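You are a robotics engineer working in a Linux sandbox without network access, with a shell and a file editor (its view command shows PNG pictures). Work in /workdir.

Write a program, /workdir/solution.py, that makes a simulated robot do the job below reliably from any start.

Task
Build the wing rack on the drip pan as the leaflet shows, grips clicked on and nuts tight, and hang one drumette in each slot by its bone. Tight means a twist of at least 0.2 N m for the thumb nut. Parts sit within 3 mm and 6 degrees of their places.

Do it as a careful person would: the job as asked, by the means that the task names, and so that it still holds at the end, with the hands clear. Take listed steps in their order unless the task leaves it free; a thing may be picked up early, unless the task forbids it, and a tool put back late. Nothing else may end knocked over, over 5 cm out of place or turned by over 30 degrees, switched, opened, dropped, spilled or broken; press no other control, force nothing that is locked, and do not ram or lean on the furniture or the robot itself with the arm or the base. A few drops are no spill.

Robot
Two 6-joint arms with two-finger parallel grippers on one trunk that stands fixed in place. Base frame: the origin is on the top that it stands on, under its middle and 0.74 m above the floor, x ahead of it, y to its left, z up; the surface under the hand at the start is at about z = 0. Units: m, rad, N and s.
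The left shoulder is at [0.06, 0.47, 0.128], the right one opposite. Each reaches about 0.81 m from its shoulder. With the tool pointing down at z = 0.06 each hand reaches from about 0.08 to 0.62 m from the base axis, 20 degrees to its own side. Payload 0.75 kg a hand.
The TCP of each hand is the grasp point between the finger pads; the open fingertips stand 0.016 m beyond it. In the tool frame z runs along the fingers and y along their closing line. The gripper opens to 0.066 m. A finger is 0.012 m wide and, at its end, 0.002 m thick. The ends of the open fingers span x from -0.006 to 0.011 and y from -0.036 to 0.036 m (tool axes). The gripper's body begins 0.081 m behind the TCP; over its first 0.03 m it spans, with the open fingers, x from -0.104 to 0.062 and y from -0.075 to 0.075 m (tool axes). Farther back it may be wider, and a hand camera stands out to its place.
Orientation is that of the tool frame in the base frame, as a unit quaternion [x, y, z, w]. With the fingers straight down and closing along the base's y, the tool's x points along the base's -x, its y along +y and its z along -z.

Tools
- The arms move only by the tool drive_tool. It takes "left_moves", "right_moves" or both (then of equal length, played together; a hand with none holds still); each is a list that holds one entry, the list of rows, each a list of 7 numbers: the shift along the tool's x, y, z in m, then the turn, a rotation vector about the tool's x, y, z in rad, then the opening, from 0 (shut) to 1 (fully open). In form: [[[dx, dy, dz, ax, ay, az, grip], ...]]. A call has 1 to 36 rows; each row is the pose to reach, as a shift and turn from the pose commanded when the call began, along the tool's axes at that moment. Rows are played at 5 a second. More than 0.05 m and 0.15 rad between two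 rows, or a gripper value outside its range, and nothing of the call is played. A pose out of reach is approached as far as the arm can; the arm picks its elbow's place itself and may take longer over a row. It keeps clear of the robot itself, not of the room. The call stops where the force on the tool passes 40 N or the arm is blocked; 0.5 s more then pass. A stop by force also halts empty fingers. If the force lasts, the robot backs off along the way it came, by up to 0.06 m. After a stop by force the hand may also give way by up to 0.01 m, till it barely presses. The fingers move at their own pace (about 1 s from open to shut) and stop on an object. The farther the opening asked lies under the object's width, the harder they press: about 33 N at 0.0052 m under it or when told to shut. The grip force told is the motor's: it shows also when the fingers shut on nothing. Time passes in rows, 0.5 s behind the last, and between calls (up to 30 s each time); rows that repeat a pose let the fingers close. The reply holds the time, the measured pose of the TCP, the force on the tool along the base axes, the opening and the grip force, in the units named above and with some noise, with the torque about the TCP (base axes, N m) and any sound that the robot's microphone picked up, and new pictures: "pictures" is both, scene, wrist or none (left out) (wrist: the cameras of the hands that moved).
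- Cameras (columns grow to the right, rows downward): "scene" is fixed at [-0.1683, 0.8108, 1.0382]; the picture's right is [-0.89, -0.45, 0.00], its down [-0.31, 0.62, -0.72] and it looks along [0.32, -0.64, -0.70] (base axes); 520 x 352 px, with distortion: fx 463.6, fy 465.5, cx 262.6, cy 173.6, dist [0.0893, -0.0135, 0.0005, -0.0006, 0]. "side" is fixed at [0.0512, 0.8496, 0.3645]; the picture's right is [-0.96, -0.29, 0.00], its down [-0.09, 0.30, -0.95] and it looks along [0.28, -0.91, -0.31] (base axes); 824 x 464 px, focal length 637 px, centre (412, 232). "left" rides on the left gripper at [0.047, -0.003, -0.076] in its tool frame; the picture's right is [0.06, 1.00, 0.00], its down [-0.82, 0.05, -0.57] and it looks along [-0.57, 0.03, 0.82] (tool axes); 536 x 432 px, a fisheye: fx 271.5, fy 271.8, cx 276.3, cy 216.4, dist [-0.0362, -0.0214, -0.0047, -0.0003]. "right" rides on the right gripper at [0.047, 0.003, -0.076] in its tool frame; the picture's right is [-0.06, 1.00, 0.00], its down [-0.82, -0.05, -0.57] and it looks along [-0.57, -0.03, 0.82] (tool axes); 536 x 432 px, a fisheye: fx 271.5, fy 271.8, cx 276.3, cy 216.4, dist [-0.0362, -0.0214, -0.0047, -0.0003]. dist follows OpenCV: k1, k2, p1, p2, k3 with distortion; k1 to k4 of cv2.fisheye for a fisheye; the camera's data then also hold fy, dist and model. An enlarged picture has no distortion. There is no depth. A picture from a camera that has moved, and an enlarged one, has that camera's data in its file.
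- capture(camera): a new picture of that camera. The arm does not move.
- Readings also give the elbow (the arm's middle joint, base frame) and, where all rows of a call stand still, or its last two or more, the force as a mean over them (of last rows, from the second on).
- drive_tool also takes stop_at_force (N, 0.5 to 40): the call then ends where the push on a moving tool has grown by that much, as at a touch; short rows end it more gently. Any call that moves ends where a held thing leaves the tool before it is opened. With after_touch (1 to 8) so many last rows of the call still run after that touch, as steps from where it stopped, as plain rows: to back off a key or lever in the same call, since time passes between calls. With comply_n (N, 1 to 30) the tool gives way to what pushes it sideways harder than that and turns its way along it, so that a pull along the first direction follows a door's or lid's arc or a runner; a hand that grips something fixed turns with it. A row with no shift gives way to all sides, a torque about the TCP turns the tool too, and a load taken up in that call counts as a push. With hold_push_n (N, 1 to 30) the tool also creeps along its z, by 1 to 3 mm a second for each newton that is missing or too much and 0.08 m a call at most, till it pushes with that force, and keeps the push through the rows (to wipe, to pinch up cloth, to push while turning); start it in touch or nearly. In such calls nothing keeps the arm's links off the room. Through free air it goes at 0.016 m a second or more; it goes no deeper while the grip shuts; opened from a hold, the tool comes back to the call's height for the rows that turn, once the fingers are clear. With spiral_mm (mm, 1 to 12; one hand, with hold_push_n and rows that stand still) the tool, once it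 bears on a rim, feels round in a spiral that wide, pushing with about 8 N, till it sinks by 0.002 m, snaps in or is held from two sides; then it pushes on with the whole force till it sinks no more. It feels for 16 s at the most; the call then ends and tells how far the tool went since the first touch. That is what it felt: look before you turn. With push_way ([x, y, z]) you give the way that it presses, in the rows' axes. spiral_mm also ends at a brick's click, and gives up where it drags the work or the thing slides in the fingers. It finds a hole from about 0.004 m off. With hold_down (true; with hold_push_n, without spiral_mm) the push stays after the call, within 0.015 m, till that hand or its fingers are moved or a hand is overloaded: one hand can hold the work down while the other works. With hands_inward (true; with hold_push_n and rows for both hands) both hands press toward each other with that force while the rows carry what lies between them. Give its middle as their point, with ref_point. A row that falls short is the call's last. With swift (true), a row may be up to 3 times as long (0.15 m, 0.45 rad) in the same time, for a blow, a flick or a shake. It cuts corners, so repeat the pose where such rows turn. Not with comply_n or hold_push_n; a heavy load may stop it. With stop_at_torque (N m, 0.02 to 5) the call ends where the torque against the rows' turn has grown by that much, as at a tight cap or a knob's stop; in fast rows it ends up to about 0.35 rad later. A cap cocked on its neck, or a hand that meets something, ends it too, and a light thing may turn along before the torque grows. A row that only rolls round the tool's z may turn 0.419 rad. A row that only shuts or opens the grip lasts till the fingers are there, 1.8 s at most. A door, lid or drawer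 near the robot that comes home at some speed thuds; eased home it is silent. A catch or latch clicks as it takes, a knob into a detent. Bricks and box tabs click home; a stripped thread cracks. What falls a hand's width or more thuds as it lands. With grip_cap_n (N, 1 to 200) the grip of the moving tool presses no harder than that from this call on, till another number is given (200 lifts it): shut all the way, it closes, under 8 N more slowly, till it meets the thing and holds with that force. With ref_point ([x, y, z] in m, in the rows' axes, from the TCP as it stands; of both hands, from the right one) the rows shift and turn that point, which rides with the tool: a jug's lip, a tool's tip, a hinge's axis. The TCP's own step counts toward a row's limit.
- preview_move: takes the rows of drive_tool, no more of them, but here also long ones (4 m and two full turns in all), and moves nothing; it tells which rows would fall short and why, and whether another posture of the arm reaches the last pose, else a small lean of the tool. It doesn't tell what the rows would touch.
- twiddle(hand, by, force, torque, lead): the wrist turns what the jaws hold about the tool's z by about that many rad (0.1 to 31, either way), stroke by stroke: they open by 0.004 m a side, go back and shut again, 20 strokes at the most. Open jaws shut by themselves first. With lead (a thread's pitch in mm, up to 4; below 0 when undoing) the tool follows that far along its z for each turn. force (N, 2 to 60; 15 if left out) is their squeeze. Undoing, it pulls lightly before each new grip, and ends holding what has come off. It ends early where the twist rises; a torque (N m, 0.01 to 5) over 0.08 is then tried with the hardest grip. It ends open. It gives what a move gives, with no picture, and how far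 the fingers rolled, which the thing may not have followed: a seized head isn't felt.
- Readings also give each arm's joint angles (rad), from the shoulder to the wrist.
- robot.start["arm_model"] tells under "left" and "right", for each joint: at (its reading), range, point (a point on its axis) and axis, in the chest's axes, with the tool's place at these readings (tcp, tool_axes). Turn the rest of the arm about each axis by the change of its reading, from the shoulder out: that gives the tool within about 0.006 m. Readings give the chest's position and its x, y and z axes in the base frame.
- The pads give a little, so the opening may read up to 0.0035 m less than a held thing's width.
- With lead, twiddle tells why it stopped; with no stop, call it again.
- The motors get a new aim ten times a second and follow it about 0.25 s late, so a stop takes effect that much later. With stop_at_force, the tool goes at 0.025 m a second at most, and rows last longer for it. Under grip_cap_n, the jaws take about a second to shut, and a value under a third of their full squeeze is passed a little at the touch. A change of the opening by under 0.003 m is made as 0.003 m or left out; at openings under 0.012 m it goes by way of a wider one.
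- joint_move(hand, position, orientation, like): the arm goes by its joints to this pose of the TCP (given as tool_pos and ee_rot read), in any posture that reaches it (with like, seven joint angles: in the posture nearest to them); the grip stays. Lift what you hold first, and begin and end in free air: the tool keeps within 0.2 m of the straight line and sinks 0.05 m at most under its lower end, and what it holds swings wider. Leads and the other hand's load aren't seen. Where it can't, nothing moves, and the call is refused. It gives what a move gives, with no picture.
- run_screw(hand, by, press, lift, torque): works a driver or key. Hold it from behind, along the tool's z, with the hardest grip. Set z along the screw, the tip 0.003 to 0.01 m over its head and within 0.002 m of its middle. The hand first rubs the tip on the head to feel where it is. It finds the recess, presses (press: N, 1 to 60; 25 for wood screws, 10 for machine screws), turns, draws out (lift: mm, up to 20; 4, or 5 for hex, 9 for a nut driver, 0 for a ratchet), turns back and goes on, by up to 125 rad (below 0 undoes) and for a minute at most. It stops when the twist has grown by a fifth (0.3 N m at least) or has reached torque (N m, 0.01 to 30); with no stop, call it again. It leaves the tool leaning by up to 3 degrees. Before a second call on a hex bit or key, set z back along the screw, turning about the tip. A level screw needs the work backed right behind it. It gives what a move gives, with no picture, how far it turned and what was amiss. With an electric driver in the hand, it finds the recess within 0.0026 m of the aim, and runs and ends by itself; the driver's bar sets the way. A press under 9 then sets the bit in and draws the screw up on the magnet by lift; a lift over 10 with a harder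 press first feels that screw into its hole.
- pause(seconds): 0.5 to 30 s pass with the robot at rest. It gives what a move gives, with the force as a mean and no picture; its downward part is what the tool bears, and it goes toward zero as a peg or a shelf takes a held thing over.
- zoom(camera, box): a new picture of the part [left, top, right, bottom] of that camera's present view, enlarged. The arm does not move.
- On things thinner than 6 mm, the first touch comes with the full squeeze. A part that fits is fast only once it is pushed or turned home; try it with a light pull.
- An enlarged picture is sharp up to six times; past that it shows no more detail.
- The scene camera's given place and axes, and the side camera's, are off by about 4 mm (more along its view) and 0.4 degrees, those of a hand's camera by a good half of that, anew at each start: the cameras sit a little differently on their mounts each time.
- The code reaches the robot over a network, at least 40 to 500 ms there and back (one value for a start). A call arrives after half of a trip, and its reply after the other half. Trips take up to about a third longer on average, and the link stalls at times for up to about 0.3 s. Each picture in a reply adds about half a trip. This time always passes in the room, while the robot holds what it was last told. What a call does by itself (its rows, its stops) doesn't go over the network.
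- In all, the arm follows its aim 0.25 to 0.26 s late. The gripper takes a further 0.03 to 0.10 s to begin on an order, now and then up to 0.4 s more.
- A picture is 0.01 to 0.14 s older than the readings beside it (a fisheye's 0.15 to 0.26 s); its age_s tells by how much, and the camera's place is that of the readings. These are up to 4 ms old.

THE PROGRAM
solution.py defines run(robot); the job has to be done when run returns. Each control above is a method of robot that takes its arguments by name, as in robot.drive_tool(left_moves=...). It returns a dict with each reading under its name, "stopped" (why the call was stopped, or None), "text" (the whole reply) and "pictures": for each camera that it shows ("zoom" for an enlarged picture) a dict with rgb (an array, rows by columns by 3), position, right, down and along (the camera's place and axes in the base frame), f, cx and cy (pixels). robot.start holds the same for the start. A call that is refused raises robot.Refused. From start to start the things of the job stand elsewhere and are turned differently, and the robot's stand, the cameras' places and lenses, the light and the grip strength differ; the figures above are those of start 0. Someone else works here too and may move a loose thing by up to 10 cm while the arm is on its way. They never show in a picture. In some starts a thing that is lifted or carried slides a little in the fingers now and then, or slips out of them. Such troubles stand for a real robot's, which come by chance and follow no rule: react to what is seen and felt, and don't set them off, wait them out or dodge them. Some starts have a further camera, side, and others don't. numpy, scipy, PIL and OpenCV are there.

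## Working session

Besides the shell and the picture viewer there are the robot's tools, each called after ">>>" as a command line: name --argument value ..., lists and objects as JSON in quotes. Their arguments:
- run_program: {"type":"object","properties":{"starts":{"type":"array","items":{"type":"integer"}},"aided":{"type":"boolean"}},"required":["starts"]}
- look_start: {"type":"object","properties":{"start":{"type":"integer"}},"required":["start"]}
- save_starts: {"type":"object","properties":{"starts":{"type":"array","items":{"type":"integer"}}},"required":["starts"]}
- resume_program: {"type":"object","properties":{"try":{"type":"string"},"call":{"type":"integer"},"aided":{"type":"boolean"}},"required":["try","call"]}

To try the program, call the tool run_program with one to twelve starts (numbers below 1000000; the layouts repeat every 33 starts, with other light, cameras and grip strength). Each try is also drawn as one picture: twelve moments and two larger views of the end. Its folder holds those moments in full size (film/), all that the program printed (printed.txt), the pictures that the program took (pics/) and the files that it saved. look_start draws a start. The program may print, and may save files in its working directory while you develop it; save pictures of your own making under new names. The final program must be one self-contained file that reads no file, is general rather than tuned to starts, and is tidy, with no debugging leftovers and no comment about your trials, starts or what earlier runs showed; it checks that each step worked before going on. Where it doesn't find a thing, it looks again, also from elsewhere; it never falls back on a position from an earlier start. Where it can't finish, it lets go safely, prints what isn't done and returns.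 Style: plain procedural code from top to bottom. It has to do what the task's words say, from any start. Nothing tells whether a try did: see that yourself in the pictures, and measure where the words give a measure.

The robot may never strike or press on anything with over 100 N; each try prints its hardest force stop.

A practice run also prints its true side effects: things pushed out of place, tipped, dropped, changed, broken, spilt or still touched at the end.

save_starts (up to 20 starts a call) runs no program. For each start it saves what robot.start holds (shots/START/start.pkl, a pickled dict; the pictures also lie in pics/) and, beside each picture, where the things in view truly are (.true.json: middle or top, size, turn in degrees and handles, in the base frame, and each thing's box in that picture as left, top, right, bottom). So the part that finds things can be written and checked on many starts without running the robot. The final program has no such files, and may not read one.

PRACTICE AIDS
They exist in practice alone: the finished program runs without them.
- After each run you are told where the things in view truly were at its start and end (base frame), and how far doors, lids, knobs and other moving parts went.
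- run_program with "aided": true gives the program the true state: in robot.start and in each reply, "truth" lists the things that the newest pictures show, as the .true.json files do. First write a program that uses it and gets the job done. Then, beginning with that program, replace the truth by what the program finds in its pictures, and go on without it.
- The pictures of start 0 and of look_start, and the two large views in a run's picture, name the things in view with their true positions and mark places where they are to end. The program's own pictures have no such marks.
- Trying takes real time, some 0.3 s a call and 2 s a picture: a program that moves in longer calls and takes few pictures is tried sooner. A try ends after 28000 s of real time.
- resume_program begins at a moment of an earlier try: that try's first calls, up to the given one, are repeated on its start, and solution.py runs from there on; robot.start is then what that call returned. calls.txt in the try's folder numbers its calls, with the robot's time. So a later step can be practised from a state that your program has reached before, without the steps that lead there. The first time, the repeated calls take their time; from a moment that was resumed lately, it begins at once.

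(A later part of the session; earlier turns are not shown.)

```bash
cd /workdir && ls -la . src runs && cat src/10_base.py
```

```text
.:
total 5916
drwxr-xr-x  8 agent agent    4096 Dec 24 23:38 .
drwxr-xr-x 22 root  root     4096 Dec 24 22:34 ..
-rw-r--r--  1 agent agent    2406 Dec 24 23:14 ba.py
-rw-r--r--  1 agent agent    2094 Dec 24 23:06 ba1.pkl
-rw-r--r--  1 agent agent   79377 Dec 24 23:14 cal.pkl
-rw-r--r--  1 agent agent  105591 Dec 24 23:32 cal_007_start0.pkl
-rw-r--r--  1 agent agent  105591 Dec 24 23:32 cal_007_start4.pkl
-rw-r--r--  1 agent agent 3785901 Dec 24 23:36 cal_b0.pkl
-rw-r--r--  1 agent agent 1809465 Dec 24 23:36 cal_b4.pkl
-rw-r--r--  1 agent agent    1423 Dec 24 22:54 cam.py
-rw-r--r--  1 agent agent    1088 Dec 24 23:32 dv.py
-rw-r--r--  1 agent agent    1366 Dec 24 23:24 e4.py
-rw-r--r--  1 agent agent    7222 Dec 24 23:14 edge.py
-rw-r--r--  1 agent agent     670 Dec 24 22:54 explore2.py
-rw-r--r--  1 agent agent    1196 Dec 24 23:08 explore3.py
-rw-r--r--  1 agent agent    1462 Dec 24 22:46 explore_head.py
-rw-r--r--  1 agent agent    1387 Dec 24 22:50 kin.py
-rw-r--r--  1 agent agent     648 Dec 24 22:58 ld.py
-rw-r--r--  1 agent agent     700 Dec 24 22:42 mont.py
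-rw-r--r--  1 agent agent    6077 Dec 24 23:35 ms.py
drwxr-xr-x  2 agent agent    4096 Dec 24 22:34 pics
drwxr-xr-x 11 agent agent    4096 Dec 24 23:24 runs
drwxr-xr-x 35 agent agent    4096 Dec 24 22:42 shots
-rw-r--r--  1 agent agent    7504 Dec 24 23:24 solution.py
drwxr-xr-x  2 agent agent    4096 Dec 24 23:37 src
drwxr-xr-x  3 agent agent    4096 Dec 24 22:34 start0
-rw-r--r--  1 agent agent    1144 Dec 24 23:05 t1.py
-rw-r--r--  1 agent agent    2075 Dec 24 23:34 t10.py
-rw-r--r--  1 agent agent     694 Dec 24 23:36 t11.py
-rw-r--r--  1 agent agent     912 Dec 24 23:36 t12.py
-rw-r--r--  1 agent agent    1238 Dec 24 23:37 t13.py
-rw-r--r--  1 agent agent     825 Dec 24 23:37 t14.py
-rw-r--r--  1 agent agent    1141 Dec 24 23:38 t15.py
-rw-r--r--  1 agent agent     658 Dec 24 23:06 t2.py
-rw-r--r--  1 agent agent    1155 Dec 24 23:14 t3.py
-rw-r--r--  1 agent agent    2391 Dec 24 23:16 t4.py
-rw-r--r--  1 agent agent    1257 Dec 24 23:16 t5.py
-rw-r--r--  1 agent agent    1132 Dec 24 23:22 t6.py
-rw-r--r--  1 agent agent     811 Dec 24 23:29 t7.py
-rw-r--r--  1 agent agent     571 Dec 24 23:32 t8.py
-rw-r--r--  1 agent agent    1249 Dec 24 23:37 t9.py
drwxr-xr-x  2 agent agent    4096 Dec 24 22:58 v

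runs:
total 44
drwxr-xr-x 11 agent agent 4096 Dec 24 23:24 .
drwxr-xr-x  8 agent agent 4096 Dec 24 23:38 ..
drwxr-xr-x  4 agent agent 4096 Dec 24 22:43 003_start0
drwxr-xr-x  4 agent agent 4096 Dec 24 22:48 004_start0
drwxr-xr-x  4 agent agent 4096 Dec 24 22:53 005_start0
drwxr-xr-x  4 agent agent 4096 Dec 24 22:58 006_start0
drwxr-xr-x  4 agent agent 4096 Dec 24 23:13 007_start0
drwxr-xr-x  4 agent agent 4096 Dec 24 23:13 007_start4
drwxr-xr-x  4 agent agent 4096 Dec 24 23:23 008_start0
drwxr-xr-x  4 agent agent 4096 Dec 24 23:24 008_start4
drwxr-xr-x  4 agent agent 4096 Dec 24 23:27 009_start0

src:
total 40
drwxr-xr-x 2 agent agent  4096 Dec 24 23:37 .
drwxr-xr-x 8 agent agent  4096 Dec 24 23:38 ..
-rw-r--r-- 1 agent agent  8548 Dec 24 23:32 10_base.py
-rw-r--r-- 1 agent agent  5953 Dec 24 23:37 20_shapes.py
-rw-r--r-- 1 agent agent 11976 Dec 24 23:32 30_vision.py
import cv2
import numpy as np
from scipy.spatial import ConvexHull
from scipy.spatial.transform import Rotation

MM = 0.001
DEG = np.pi / 180
UP = np.array([0.0, 0.0, 1.0])
HANDS = ("left", "right")
RANDOM = np.random.default_rng(0)

LINK = {}     # the robot and its latest readings
ARM = {}      # per hand: joint model, calibration, what it was told last
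BELIEF = {}   # all estimated poses and offsets, with their joint covariance


# ---------------------------------------------------------------- geometry

def unit(v):
    v = np.asarray(v, float)
    return v / (np.linalg.norm(v, axis=-1, keepdims=True) + 1e-12)


def norm(v):
    return float(np.linalg.norm(v))


def skew(v):
    return np.array([[0, -v[2], v[1]], [v[2], 0, -v[0]], [-v[1], v[0], 0.0]])


def turn(vector):
    return cv2.Rodrigues(np.asarray(vector, float))[0]


def turn_vector(rot):
    return Rotation.from_matrix(rot).as_rotvec()


def spin(angle):
    return turn([0, 0, angle])


def wrap(angle, period=2 * np.pi):
    return (angle + period / 2) % period - period / 2


def bearing(v):
    return float(np.arctan2(v[1], v[0]))


def flat(v):
    return np.array([v[0], v[1], 0.0])


def turn_onto(a, b):
    """The rotation vector of the shortest turn from direction a to direction b."""
    axis = np.cross(a, b)
    return unit(axis) * np.arctan2(norm(axis), np.dot(a, b))


def orthonormal(rot):
    u, _, vt = np.linalg.svd(rot)
    return u @ vt


def compose(a, b):
    return a[0] + a[1] @ b[0], a[1] @ b[1]


def inverse(a):
    return -a[1].T @ a[0], a[1].T


def pointing_down(yaw, pitch=0.0):
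    """Tool axes. At yaw 0 the camera side faces -x; a positive pitch swings the fingers away from it."""
    return spin(yaw) @ np.diag([-1.0, 1.0, -1.0]) @ turn([0, -pitch, 0])


def yaw_and_lean(rot):
    lean = turn_onto(-UP, rot[:, 2])
    return bearing(-(turn(-lean) @ rot)[:, 0]), lean


# ---------------------------------------------------------------- kinematics

JOINTS = [0, 1, 3, 4, 5, 6]
WRIST_TO_TCP = 0.2
WRIST_REACH = 0.595


def forward(hand, q):
    """Tool position and axes, and each joint's axis and a point on it."""
    model = ARM[hand]["model"]
    rot, shift, axes, points = np.eye(3), np.zeros(3), [], []
    for axis, point, change in zip(model["axis"], model["point"], q - model["at"]):
        axes.append(rot @ axis)
        points.append(rot @ point + shift)
        step = turn(axis * change)
        shift = shift + rot @ (point - step @ point)
        rot = rot @ step
    return rot @ model["tcp"] + shift, rot @ model["rot"], np.array(axes), np.array(points)


def jacobian(axes, points, about):
    return np.vstack([np.cross(axes, about - points).T, axes.T])


def solve_joints(hand, pose, q):
    for _ in range(40):
        pos, rot, axes, points = forward(hand, q)
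        error = np.r_[pose[0] - pos, turn_vector(pose[1] @ rot.T)]
        if np.abs(error).max() < 2e-6:
            break
        jac = jacobian(axes, points, pos)
        step = np.linalg.solve(jac.T @ jac + 1e-6 * np.eye(6), jac.T @ error)
        q = q + step * min(1.0, 0.3 / (np.abs(step).max() + 1e-12))
    return q


def read_pose(hand):
    reading = LINK["reading"]
    return np.array(reading[hand + "_tool_pos"]), Rotation.from_quat(reading[hand + "_ee_rot"]).as_matrix()


def read_joints(hand):
    return solve_joints(hand, read_pose(hand), np.array(LINK["reading"][hand + "_joint angles"])[JOINTS])


def opening(hand):
    return LINK["reading"][hand + "_grip_width"]


def tool_pose(hand):
    """Where the tool truly is, by the readings and the calibration."""
    return forward(hand, read_joints(hand) + ARM[hand]["offsets"]["value"])[:2]


def shoulder(hand):
    return ARM[hand]["model"]["point"][1]


def spare_reach(hand, pose):
    return WRIST_REACH - norm(pose[0] - WRIST_TO_TCP * pose[1][:, 2] - shoulder(hand))


def roll_of(hand, pose):
    """About how far the wrist has to roll for this pose."""
    wrist = pose[0] - WRIST_TO_TCP * pose[1][:, 2] - shoulder(hand)
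    return wrap(yaw_and_lean(pose[1])[0] - bearing(wrist))


# ---------------------------------------------------------------- cameras

def camera_pose(picture):
    axes = np.column_stack([picture["right"], picture["down"], picture["along"]])
    return np.array(picture["position"], float), orthonormal(axes)


def to_pixels(lens, points):
    """Points in the camera's axes to pixels."""
    x, y, z = points[..., 0], points[..., 1], points[..., 2]
    if lens.get("model") == "fisheye":
        radius = np.hypot(x, y) + 1e-9
        angle = np.minimum(np.arctan2(radius, z), 1.35)
        k, square = lens["dist"], angle * angle
        scale = angle * (1 + square * (k[0] + square * (k[1] + square * (k[2] + square * k[3])))) / radius
    else:
        scale = 1 / np.maximum(z, 1e-4)
    return np.stack([lens["f"] * x * scale + lens["cx"], lens.get("fy", lens["f"]) * y * scale + lens["cy"]], -1)


def to_rays(lens, pixels):
    pixels = np.asarray(pixels, float)
    a = (pixels[..., 0] - lens["cx"]) / lens["f"]
    b = (pixels[..., 1] - lens["cy"]) / lens.get("fy", lens["f"])
    if lens.get("model") != "fisheye":
        return unit(np.stack([a, b, np.ones_like(a)], -1))
    bent, k = np.hypot(a, b) + 1e-9, lens["dist"]
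    angle = bent
    for _ in range(10):
        square = np.minimum(angle, 1.35) ** 2
        angle = bent / (1 + square * (k[0] + square * (k[1] + square * (k[2] + square * k[3]))))
    return np.stack([a / bent * np.sin(angle), b / bent * np.sin(angle), np.cos(angle)], -1)


# ---------------------------------------------------------------- what is believed

def new_estimate(sigma, **fields):
    size, count = len(BELIEF["cov"]), len(sigma)
    BELIEF["cov"] = np.pad(BELIEF["cov"], (0, count))
    estimate = dict(fields, index=np.arange(size, size + count))
    BELIEF["estimates"].append(estimate)
    forget(estimate, sigma)
    return estimate


def forget(estimate, sigma):
    """Cut an estimate loose from all others and give it this uncertainty."""
    index, cov = estimate["index"], BELIEF["cov"]
    cov[index, :] = cov[:, index] = 0
    cov[index, index] = np.square(sigma)


def loosen(estimate, sigma):
    index = estimate["index"]
    BELIEF["cov"][index, index] += np.square(sigma)


def doubt(estimate):
    return np.sqrt(np.diag(BELIEF["cov"])[estimate["index"]])


def nudged(value, step):
    if isinstance(value, tuple):
        return value[0] + step[:3], turn(step[3:]) @ value[1]
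    return value + step


def spread(xy, z=0.2, yaw=0.0, lean=0.1):
    """Standard deviations of a pose, given in mm and degrees."""
    x, y = np.broadcast_to(xy, 2)
    return np.array([x * MM, y * MM, z * MM, lean * DEG, lean * DEG, max(yaw, 0.01) * DEG])


def new_thing(name, shape):
    return new_estimate(spread(1), name=name, shape=shape, value=None, hand=None)


def set_thing(thing, pose, sigma, hand=None):
    """Say where a thing is: in the base frame or, with hand, in that tool's frame."""
    thing["value"], thing["hand"] = (np.array(pose[0], float), pose[1]), hand
    forget(thing, sigma)


def pose_of(thing):
    return compose(tool_pose(thing["hand"]), thing["value"]) if thing["hand"] else thing["value"]


def spot_on(thing, x=0.0, y=0.0, z=0.0):
    pos, rot = pose_of(thing)
    return pos + rot @ [x, y, z]


def heading(thing):
    return bearing(pose_of(thing)[1][:, 0])


def set_up(robot):
    start = robot.start
    LINK.update(robot=robot, reading=start)
    BELIEF.update(cov=np.zeros((0, 0)), estimates=[])
    chest = np.array(start["chest position"])
    for hand in HANDS:
        given, picture = start["arm_model"][hand], start["pictures"][hand]
        model = dict(at=np.array(given["at"])[JOINTS], axis=unit(np.array(given["axis"])[JOINTS]),
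                     point=np.array(given["point"])[JOINTS] + chest, tcp=np.array(given["tcp"]) + chest,
                     rot=orthonormal(np.array(given["tool_axes"]).T))
        mount = compose(inverse(read_pose(hand)), camera_pose(picture))
        ARM[hand] = dict(model=model, given_mount=mount, grip=1.0, bias=np.zeros(6), way=np.zeros(6),
                         lens={key: picture[key] for key in ("f", "fy", "cx", "cy", "dist", "model")},
                         offsets=new_estimate([0.02, 0.015, 0.02, 0.035, 0.04, 0.035], value=np.zeros(6)),
                         mount=new_estimate(spread(2.5, 2.5, 0.3, 0.3), value=mount))
        ARM[hand]["fingers"] = new_thing("fingers", None)
        set_thing(ARM[hand]["fingers"], (np.zeros(3), np.eye(3)), spread(0.05, 0.05, 0.02, 0.02), hand)
```

```bash
cd /workdir && cat src/20_shapes.py src/30_vision.py
```

```text
# ---------------------------------------------------------------- shapes of the parts
# A shape is a table of edge points and a list of convex solids. Sizes are written in mm.
# Each edge point lies between two faces, its side and its cap; its cue tells how the colour
# changes from the cap outward.

POINT, ALONG, SIDE, CAP, CUE = (slice(k, k + 3) for k in range(0, 15, 3))
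RADIUS, KIND, FINE = 15, 16, 17
SHARP, SMOOTH, MARKED = 0, 1, 2   # cue only as an outline; shows only as an outline; cue from any side
ANY, DARKER, BRIGHTER = (0, 0, 0), (-0.4, -0.4, -0.2), (0.4, 0.4, 0.2)
WARMER, GREENER = (1.6, 0, -1.0), (0, 0.8, 0.2)


def edge_points(points, side, cap, cue=ANY, radius=0.0, kind=SHARP, fine=False):
    side, cap = (unit(np.broadcast_to(normal, np.shape(points))) for normal in (side, cap))
    rest = np.tile([*cue, radius * MM, kind, fine], (len(points), 1))
    return np.hstack([(points - radius * (side + cap)) * MM, unit(np.cross(cap, side)), side, cap, rest])


def line(a, b, side, cap, step, **style):
    a, b = np.array(a, float), np.array(b, float)
    count = max(1, round(norm(b - a) / step))
    return edge_points(a + (np.arange(count)[:, None] + 0.5) / count * (b - a), side, cap, **style)


def outward_and_up(pair, outward):
    return pair[0] * outward + pair[1] * UP


def loop(corners, z, step, side=(1, 0), cap=(0, 1), closed=True, **style):
    """A level polygon, counterclockwise; side and cap are given as (outward, upward)."""
    corners = np.c_[corners, np.full(len(corners), z)]
    pairs = list(zip(corners, np.roll(corners, -1, 0)))[:None if closed else -1]
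    return np.vstack([line(a, b, *(outward_and_up(face, unit(np.cross(b - a, UP))) for face in (side, cap)),
                           step, **style) for a, b in pairs])


def circle(r, z, count, side=(1, 0), cap=(0, 1), **style):
    angles = (np.arange(count) + 0.5) / count * 2 * np.pi
    outward = np.c_[np.cos(angles), np.sin(angles), np.zeros(count)]
    return edge_points(r * outward + z * UP, outward_and_up(side, outward), outward_and_up(cap, outward), **style)


def rectangle(x, y, corner=0.0):
    signs = ((1, -1), (1, 1), (-1, 1), (-1, -1))
    arcs = np.linspace(-np.pi / 2, 0, 5 if corner else 1)
    return [(sx * (x - corner) + corner * np.cos(a + k * np.pi / 2), sy * (y - corner) + corner * np.sin(a + k * np.pi / 2))
            for k, (sx, sy) in enumerate(signs) for a in arcs]


def prism(corners, *heights):
    return np.array([(x, y, z) for x, y in corners for z in heights], float)


def lathe(profile, count=32):
    angles = np.arange(count) / count * 2 * np.pi
    return np.array([(r * np.cos(a), r * np.sin(a), z) for r, z in profile for a in angles])


def body_edges(points, step, sharp=True, **style):
    """The edges of the convex body round these points."""
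    hull, rows = ConvexHull(points), []
    for face, others in enumerate(hull.neighbors):
        for other in others[others > face]:
            side, cap = hull.equations[face, :3], hull.equations[other, :3]
            if side @ cap < 0.99999:
                a, b = points[np.intersect1d(hull.simplices[face], hull.simplices[other])]
                rows.append(line(a, b, side, cap, step, kind=SHARP if sharp and side @ cap < 0.5 else SMOOTH, **style))
    return np.vstack(rows)


def shifted(edges, shift=(0, 0, 0), angle=0.0):
    edges = edges.copy()
    edges[:, :12] = (edges[:, :12].reshape(-1, 4, 3) @ spin(angle).T).reshape(-1, 12)
    edges[:, POINT] += np.array(shift) * MM
    return edges


def both_ends(edges):
    edges = np.vstack(edges)
    return np.vstack([edges, shifted(edges, angle=np.pi)])


def make_shape(edges, bodies=()):
    solids = [np.unique(ConvexHull(np.array(body) * MM).equations.round(7), axis=0) for body in bodies]
    return dict(edges=np.vstack(edges), solids=solids)


SOCKET_X, SOCKET_TOP, RIB_Y, RIB_TOP, TAB_TOP, RING_TOP = 136.5, 38.0, 98.5, 26.0, 16.5, 12.0


def pan_shape():
    inward, slope_in = (-1, 0), (-1, 1)
    socket = np.vstack([loop(rectangle(12.4, 12.4), SOCKET_TOP, 3),
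                        loop(rectangle(9.9, 9.9), SOCKET_TOP, 3, slope_in, fine=True),
                        loop(rectangle(8.3, 8.3), SOCKET_TOP - 2.4, 3, inward, slope_in, cue=DARKER, kind=MARKED, fine=True)])
    tab = loop([(35.9, 88), (35.9, 108.1), (-35.9, 108.1), (-35.9, 88)], TAB_TOP, 4, closed=False,
               cue=WARMER, radius=0.5, kind=SMOOTH)
    rib = np.vstack([loop(rectangle(24, 1), RIB_TOP, 4, (1, 1), fine=True),
                     loop(rectangle(24, 2), RIB_TOP - 1.5, 4, (1, 0), (1, 1), cue=DARKER, kind=MARKED, fine=True)])
    edges = [loop(rectangle(155, 85, 14), 19.1, 6, cue=WARMER, radius=1, kind=SMOOTH),
             both_ends([shifted(socket, (SOCKET_X, 0, 0)), tab, shifted(rib, (0, RIB_Y, 0))]),
             circle(28.1, RING_TOP, 40, cue=DARKER, kind=MARKED),
             circle(25, RING_TOP, 40, slope_in, fine=True),
             circle(23.5, RING_TOP - 1.5, 40, inward, slope_in, cue=DARKER, kind=MARKED, fine=True)]
    bodies = [prism(rectangle(35.9, 108.1), TAB_TOP - 2, TAB_TOP)[k::1] for k in ()]
    return make_shape(edges, bodies)


FINGER = dict(ax=8.0, az=16, bx=-2.1, bz=16, gap=0.08, t=1.5, s1=0.2, s2=0.44, s3=-0.12)


def fingers_shape(width, g=FINGER):
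    edges, bodies = [], []
    for s in (1, -1):
        y = width / MM / 2 + g["gap"]
        a, b, c = np.array([[g["ax"], s * y, g["az"]], [g["bx"], s * y, g["bz"]], [g["ax"], s * (y + g["t"]), g["az"]]])
        style = dict(cue=BRIGHTER, kind=MARKED)
        up_c, up_b = np.array([g["s1"], s * g["s2"], -1]), np.array([g["s3"], 0, -1])
        edges.append(line(a + 0.1 * (b - a), b - 0.1 * (b - a), np.cross([0, 1, 0], b - a), [0, -s, 0], 1, **style))
        edges.append(line(c + up_c, c + 25 * up_c, [0, s, g["s2"]], [1, 0, g["s1"]], 2, **style))
        edges.append(line(b + up_b, b + 15 * up_b, [-1, 0, -g["s3"]], [0, -s, 0], 1.5, **style))
    return make_shape(edges, bodies)
# ---------------------------------------------------------------- fitting shapes to pictures

SHAKE = spread(0.3, 0.4, 0.08, 0.12)   # what the calibrated arm model misses from one pose to the next


def make_view(hand, picture):
    """A picture with what is needed to compare it with the beliefs."""
    arm = ARM[hand]
    joints = {h: read_joints(h) for h in HANDS}
    joints[hand] = solve_joints(hand, compose(camera_pose(picture), inverse(arm["given_mount"])), joints[hand])
    lens = {key: picture[key] for key in arm["lens"] if key in picture}
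    image = cv2.GaussianBlur(picture["rgb"].astype(np.float32), (0, 0), 0.7)
    return dict(hand=hand, lens=lens, image=image, joints=joints, opening={h: opening(h) for h in HANDS})


def twists_of(pos, rot):
    """How small changes of a pose, given along the axes rot, move things in the base frame."""
    return np.block([[rot, skew(pos) @ rot], [np.zeros((3, 3)), rot]])


def locate(estimate, view, hand):
    """An estimate's pose when the view was taken, and a list of (estimate, twists) that move it."""
    if not hand:
        return estimate["value"], [(estimate, twists_of(estimate["value"][0], np.eye(3)))]
    offsets = ARM[hand]["offsets"]
    pos, rot, axes, points = forward(hand, view["joints"][hand] + offsets["value"])
    moves = [(offsets, jacobian(axes, points, np.zeros(3)))]
    if hand == view["hand"] and "shake" in view:
        moves.append((view["shake"], twists_of(pos, np.eye(3))))
        pos, rot = nudged((pos, rot), view["shake"]["value"])
    pose = compose((pos, rot), estimate["value"])
    return pose, moves + [(estimate, twists_of(pose[0], rot))]


def eye(view):
    return locate(ARM[view["hand"]]["mount"], view, view["hand"])[0]


def project(view, points, camera=None):
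    pos, rot = camera or eye(view)
    return to_pixels(view["lens"], (points - pos) @ rot)


def shape_in(view, thing):
    return thing["shape"] or fingers_shape(view["opening"][thing["hand"]])


def blockers(view):
    """The convex solids that may hide something in this view, as (thing, planes)."""
    found = []
    for thing in BELIEF["estimates"]:
        if "shape" in thing and thing["value"] is not None:
            pos, rot = locate(thing, view, thing["hand"])[0]
            for planes in shape_in(view, thing)["solids"]:
                normals = planes[:, :3] @ rot.T
                found.append((thing, np.c_[normals, planes[:, 3] - normals @ pos]))
    return found


def hidden(points, camera, solids, owner=None):
    result = np.zeros(len(points), bool)
    ways = camera - points
    for thing, planes in solids:
        outside = points @ planes[:, :3].T + planes[:, 3] + (0.5 * MM if thing is owner else -0.7 * MM)
        rate = ways @ planes[:, :3].T
        at = -outside / np.where(np.abs(rate) < 1e-12, 1e-12, rate)
        enter = np.where(rate < 0, at, 0).max(1).clip(0, None)
        leave = np.where(rate >= 0, at, 1).min(1).clip(None, 1)
        result |= enter < leave
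    return result


def in_picture(view, pixels, margin=4):
    height, width = view["image"].shape[:2]
    inside = ((pixels > margin) & (pixels < [width - 1 - margin, height - 1 - margin])).all(-1)
    if view["lens"].get("model") == "fisheye":
        inside &= np.hypot(pixels[..., 0] - view["lens"]["cx"], pixels[..., 1] - view["lens"]["cy"]) < 255
    return inside


def expected_edges(view, thing, solids):
    """The edge points of a thing that should show: its own coordinates, pixels, normals and colour cues."""
    edges = shape_in(view, thing)["edges"]
    pos, rot = locate(thing, view, thing["hand"])[0]
    camera = eye(view)
    sight = unit((camera[0] - pos) @ rot - edges[:, POINT])
    side, cap = (sight * edges[:, SIDE]).sum(1), (sight * edges[:, CAP]).sum(1)
    outline = side * cap < 0
    shows = np.where(edges[:, KIND] == SMOOTH, outline, np.maximum(side, cap) > 0.05)
    if view["lens"]["f"] < 400:
        shows &= edges[:, FINE] == 0
    edges, outline = edges[shows], outline[shows]
    outward = unit(np.cross(edges[:, ALONG], sight[shows])) * np.sign(cap[shows])[:, None]
    own = edges[:, POINT] + edges[:, [RADIUS]] * outward
    points = own @ rot.T + pos
    pixels = project(view, points, camera)
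    along = project(view, points + 1e-4 * edges[:, ALONG] @ rot.T, camera) - pixels
    normals = unit(along[:, ::-1] * [-1, 1])
    away = project(view, points + 1e-4 * outward @ rot.T, camera) - pixels
    normals *= np.sign((away * normals).sum(1))[:, None]
    keep = in_picture(view, pixels) & (np.abs((sight[shows] * edges[:, ALONG]).sum(1)) < 0.97)
    keep[keep] = ~hidden(points[keep], camera[0], solids, thing)
    cues = edges[:, CUE] * (outline | (edges[:, KIND] == MARKED))[:, None]
    return own[keep], pixels[keep], normals[keep], cues[keep]


def sample(image, pixels):
    pixels = pixels.astype(np.float32)
    return cv2.remap(image, pixels[..., 0], pixels[..., 1], cv2.INTER_LINEAR, borderMode=cv2.BORDER_REPLICATE)


def edge_peaks(view, pixels, normals, cues, span):
    """Strength and exact place of the edges found along each normal, within span pixels."""
    steps = np.arange(-span - 2, span + 3)
    line = pixels[:, None] + steps[None, :, None] * normals[:, None]
    along = (normals[:, ::-1] * [-1, 1])[:, None]
    profile = sum(sample(view["image"], line + k * along) for k in (-2.6, -1.3, 0, 1.3, 2.6)) / 5
    window = np.ones((1, 9), np.uint8)
    level = cv2.dilate(profile, window) + cv2.erode(profile, window) + 24
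    slope = (profile[:, 2:] - profile[:, :-2]) / level[:, 1:-1]
    score = np.where(cues.any(1)[:, None], (slope * cues[:, None]).sum(2), np.sqrt((slope ** 2).mean(2)))
    before, here, after = score[:, :-2], score[:, 1:-1], score[:, 2:]
    strength = np.where((here >= before) & (here > after) & (here > 0.012), here / (np.abs(here) + 0.04), 0)
    return strength, steps[2:-2] + np.clip(0.5 * (before - after) / (before - 2 * here + after - 1e-9), -0.5, 0.5)


def best_shift(slopes, strength, centre, weight):
    """Annealed random search for the step, in standard deviations, that lays most points on edges."""
    count, size = strength.shape
    _, gains, ways = np.linalg.svd(slopes / np.sqrt(count), full_matrices=False)
    used = max(1, min(10, int((gains > 0.4).sum())))
    gains, ways = gains[:used], ways[:used]
    moves, centre = (ways @ slopes.T).astype(np.float32), ways @ centre
    tries = centre + RANDOM.standard_normal((2400, used))
    tries[0] = 0
    width = max(1.0, norm(gains) / 3)
    for width in list(np.geomspace(width, 0.9, int(np.log(width / 0.9) * 4) + 3)) + [0.9]:
        table = np.zeros(strength.shape, np.float32)
        for k in range(-int(2.5 * width), int(2.5 * width) + 1):
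            table = np.maximum(table, np.roll(strength, k, 1) * np.float32(np.exp(-0.5 * (k / width) ** 2)))
        table[:, [0, -1]] = 0
        at = np.clip((tries.astype(np.float32) @ moves + size / 2).astype(np.int32), 0, size - 1)
        score = table.ravel()[at + np.arange(count) * size] @ weight - 0.5 * ((tries - centre) ** 2).sum(1)
        best = tries[np.argsort(-score)[:70]]
        scatter = RANDOM.standard_normal((70 * 13, used)) / np.sqrt(4 + used * (gains / width) ** 2)
        tries = np.vstack([best, np.repeat(best, 13, 0) + scatter * RANDOM.uniform(0.3, 1.5, (70 * 13, 1))])
    return best[0] @ ways


def compare(views, things, solids, columns):
    """For each view and thing: the expected edges, and how far each moves with every estimated number."""
    found = []
    for view, blocking in zip(views, solids):
        camera, camera_moves = locate(ARM[view["hand"]]["mount"], view, view["hand"])
        for number, thing in enumerate(things):
            own, pixels, normals, cues = expected_edges(view, thing, blocking)
            if not len(own):
                continue
            (pos, rot), moves = locate(thing, view, thing["hand"])
            points = own @ rot.T + pos
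            rate = np.stack([((project(view, points + 1e-5 * axis, camera) - pixels) * normals).sum(1) * 1e5
                             for axis in np.eye(3)], 1)
            twists = np.zeros((6, len(BELIEF["cov"])))
            for sign, movers in ((1, moves), (-1, camera_moves)):
                for estimate, twist in movers:
                    twists[:, estimate["index"]] += sign * twist
            slopes = np.c_[rate, np.cross(points, rate)] @ twists[:, columns]
            found.append(dict(view=view, number=number, pixels=pixels, normals=normals, cues=cues, slopes=slopes))
    return found


def fit(views, things, need=None):
    """Fit things to views. Returns each one's share of edges found; the beliefs change only if all have their need."""
    kept = len(BELIEF["estimates"]), len(BELIEF["cov"])
    shakes = {}
    for view in views:
        key = view["hand"], tuple(view["joints"][view["hand"]].round(3))
        view["shake"] = shakes[key] = shakes.get(key) or new_estimate(SHAKE, value=np.zeros(6))
    hands = sorted({view["hand"] for view in views} | {thing["hand"] for thing in things if thing["hand"]})
    active = list(things) + list(shakes.values()) + [ARM[hand][part] for hand in hands for part in ("offsets", "mount")]
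    columns = np.concatenate([estimate["index"] for estimate in active])
    before = [estimate["value"] for estimate in active]
    root = np.linalg.cholesky(BELIEF["cov"][np.ix_(columns, columns)])
    shift, information = np.zeros(len(columns)), np.eye(len(columns))
    shares, counts = np.zeros(len(things)), np.zeros(len(things))
    for width in (None, None, 2.0, 1.3, 1.0):
        if width != 1.3:
            solids = [blockers(view) for view in views]
        found = compare(views, things, solids, columns)
        if not found:
            break
        slopes = np.vstack([item["slopes"] for item in found]) @ root
        number = np.concatenate([np.full(len(item["pixels"]), item["number"]) for item in found])
        reach = np.percentile(np.linalg.norm(slopes, axis=1), 80)
        span = 5 if width else int(np.clip(3 * reach, 6, 70))
        peaks = [edge_peaks(item["view"], item["pixels"], item["normals"], item["cues"], span) for item in found]
        strength, place = (np.vstack(part) for part in zip(*peaks))
        counts = np.bincount(number, minlength=len(things))
        if width is None:
            weight = np.minimum(0.4, 50 / counts[number]).astype(np.float32)
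            shift = shift + best_shift(slopes, strength, -shift, weight)
        else:
            step, rows = np.zeros(len(columns)), np.arange(len(slopes))
            for _ in range(3):
                near = strength * np.exp(-0.5 * ((place - (slopes @ step)[:, None]) / width) ** 2)
                pick = near.argmax(1)
                weight = near[rows, pick] * np.minimum(2.0, 150 / counts[number])
                information = np.eye(len(columns)) + slopes.T @ (slopes * weight[:, None])
                step = np.linalg.solve(information, slopes.T @ (weight * place[rows, pick]) - shift)
            shift = shift + step
            shares = np.bincount(number, near[rows, pick], len(things)) / np.maximum(counts, 25)
        steps = np.split(root @ shift, np.cumsum([len(estimate["index"]) for estimate in active]))
        for estimate, value, step in zip(active, before, steps):
            estimate["value"] = nudged(value, step)
    for estimate, value in zip(active, before):
        estimate["value"] = value
    if need is not None and (shares >= need).all():
        gain = np.linalg.solve(root, BELIEF["cov"][columns]).T
        for estimate in BELIEF["estimates"]:
            if estimate["value"] is not None:
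                estimate["value"] = nudged(estimate["value"], gain[estimate["index"]] @ shift)
        BELIEF["cov"] = BELIEF["cov"] - gain @ (np.eye(len(columns)) - np.linalg.inv(information)) @ gain.T
    for view in views:
        del view["shake"]
    del BELIEF["estimates"][kept[0]:]
    BELIEF["cov"] = BELIEF["cov"][:kept[1], :kept[1]].copy()
    return shares
```

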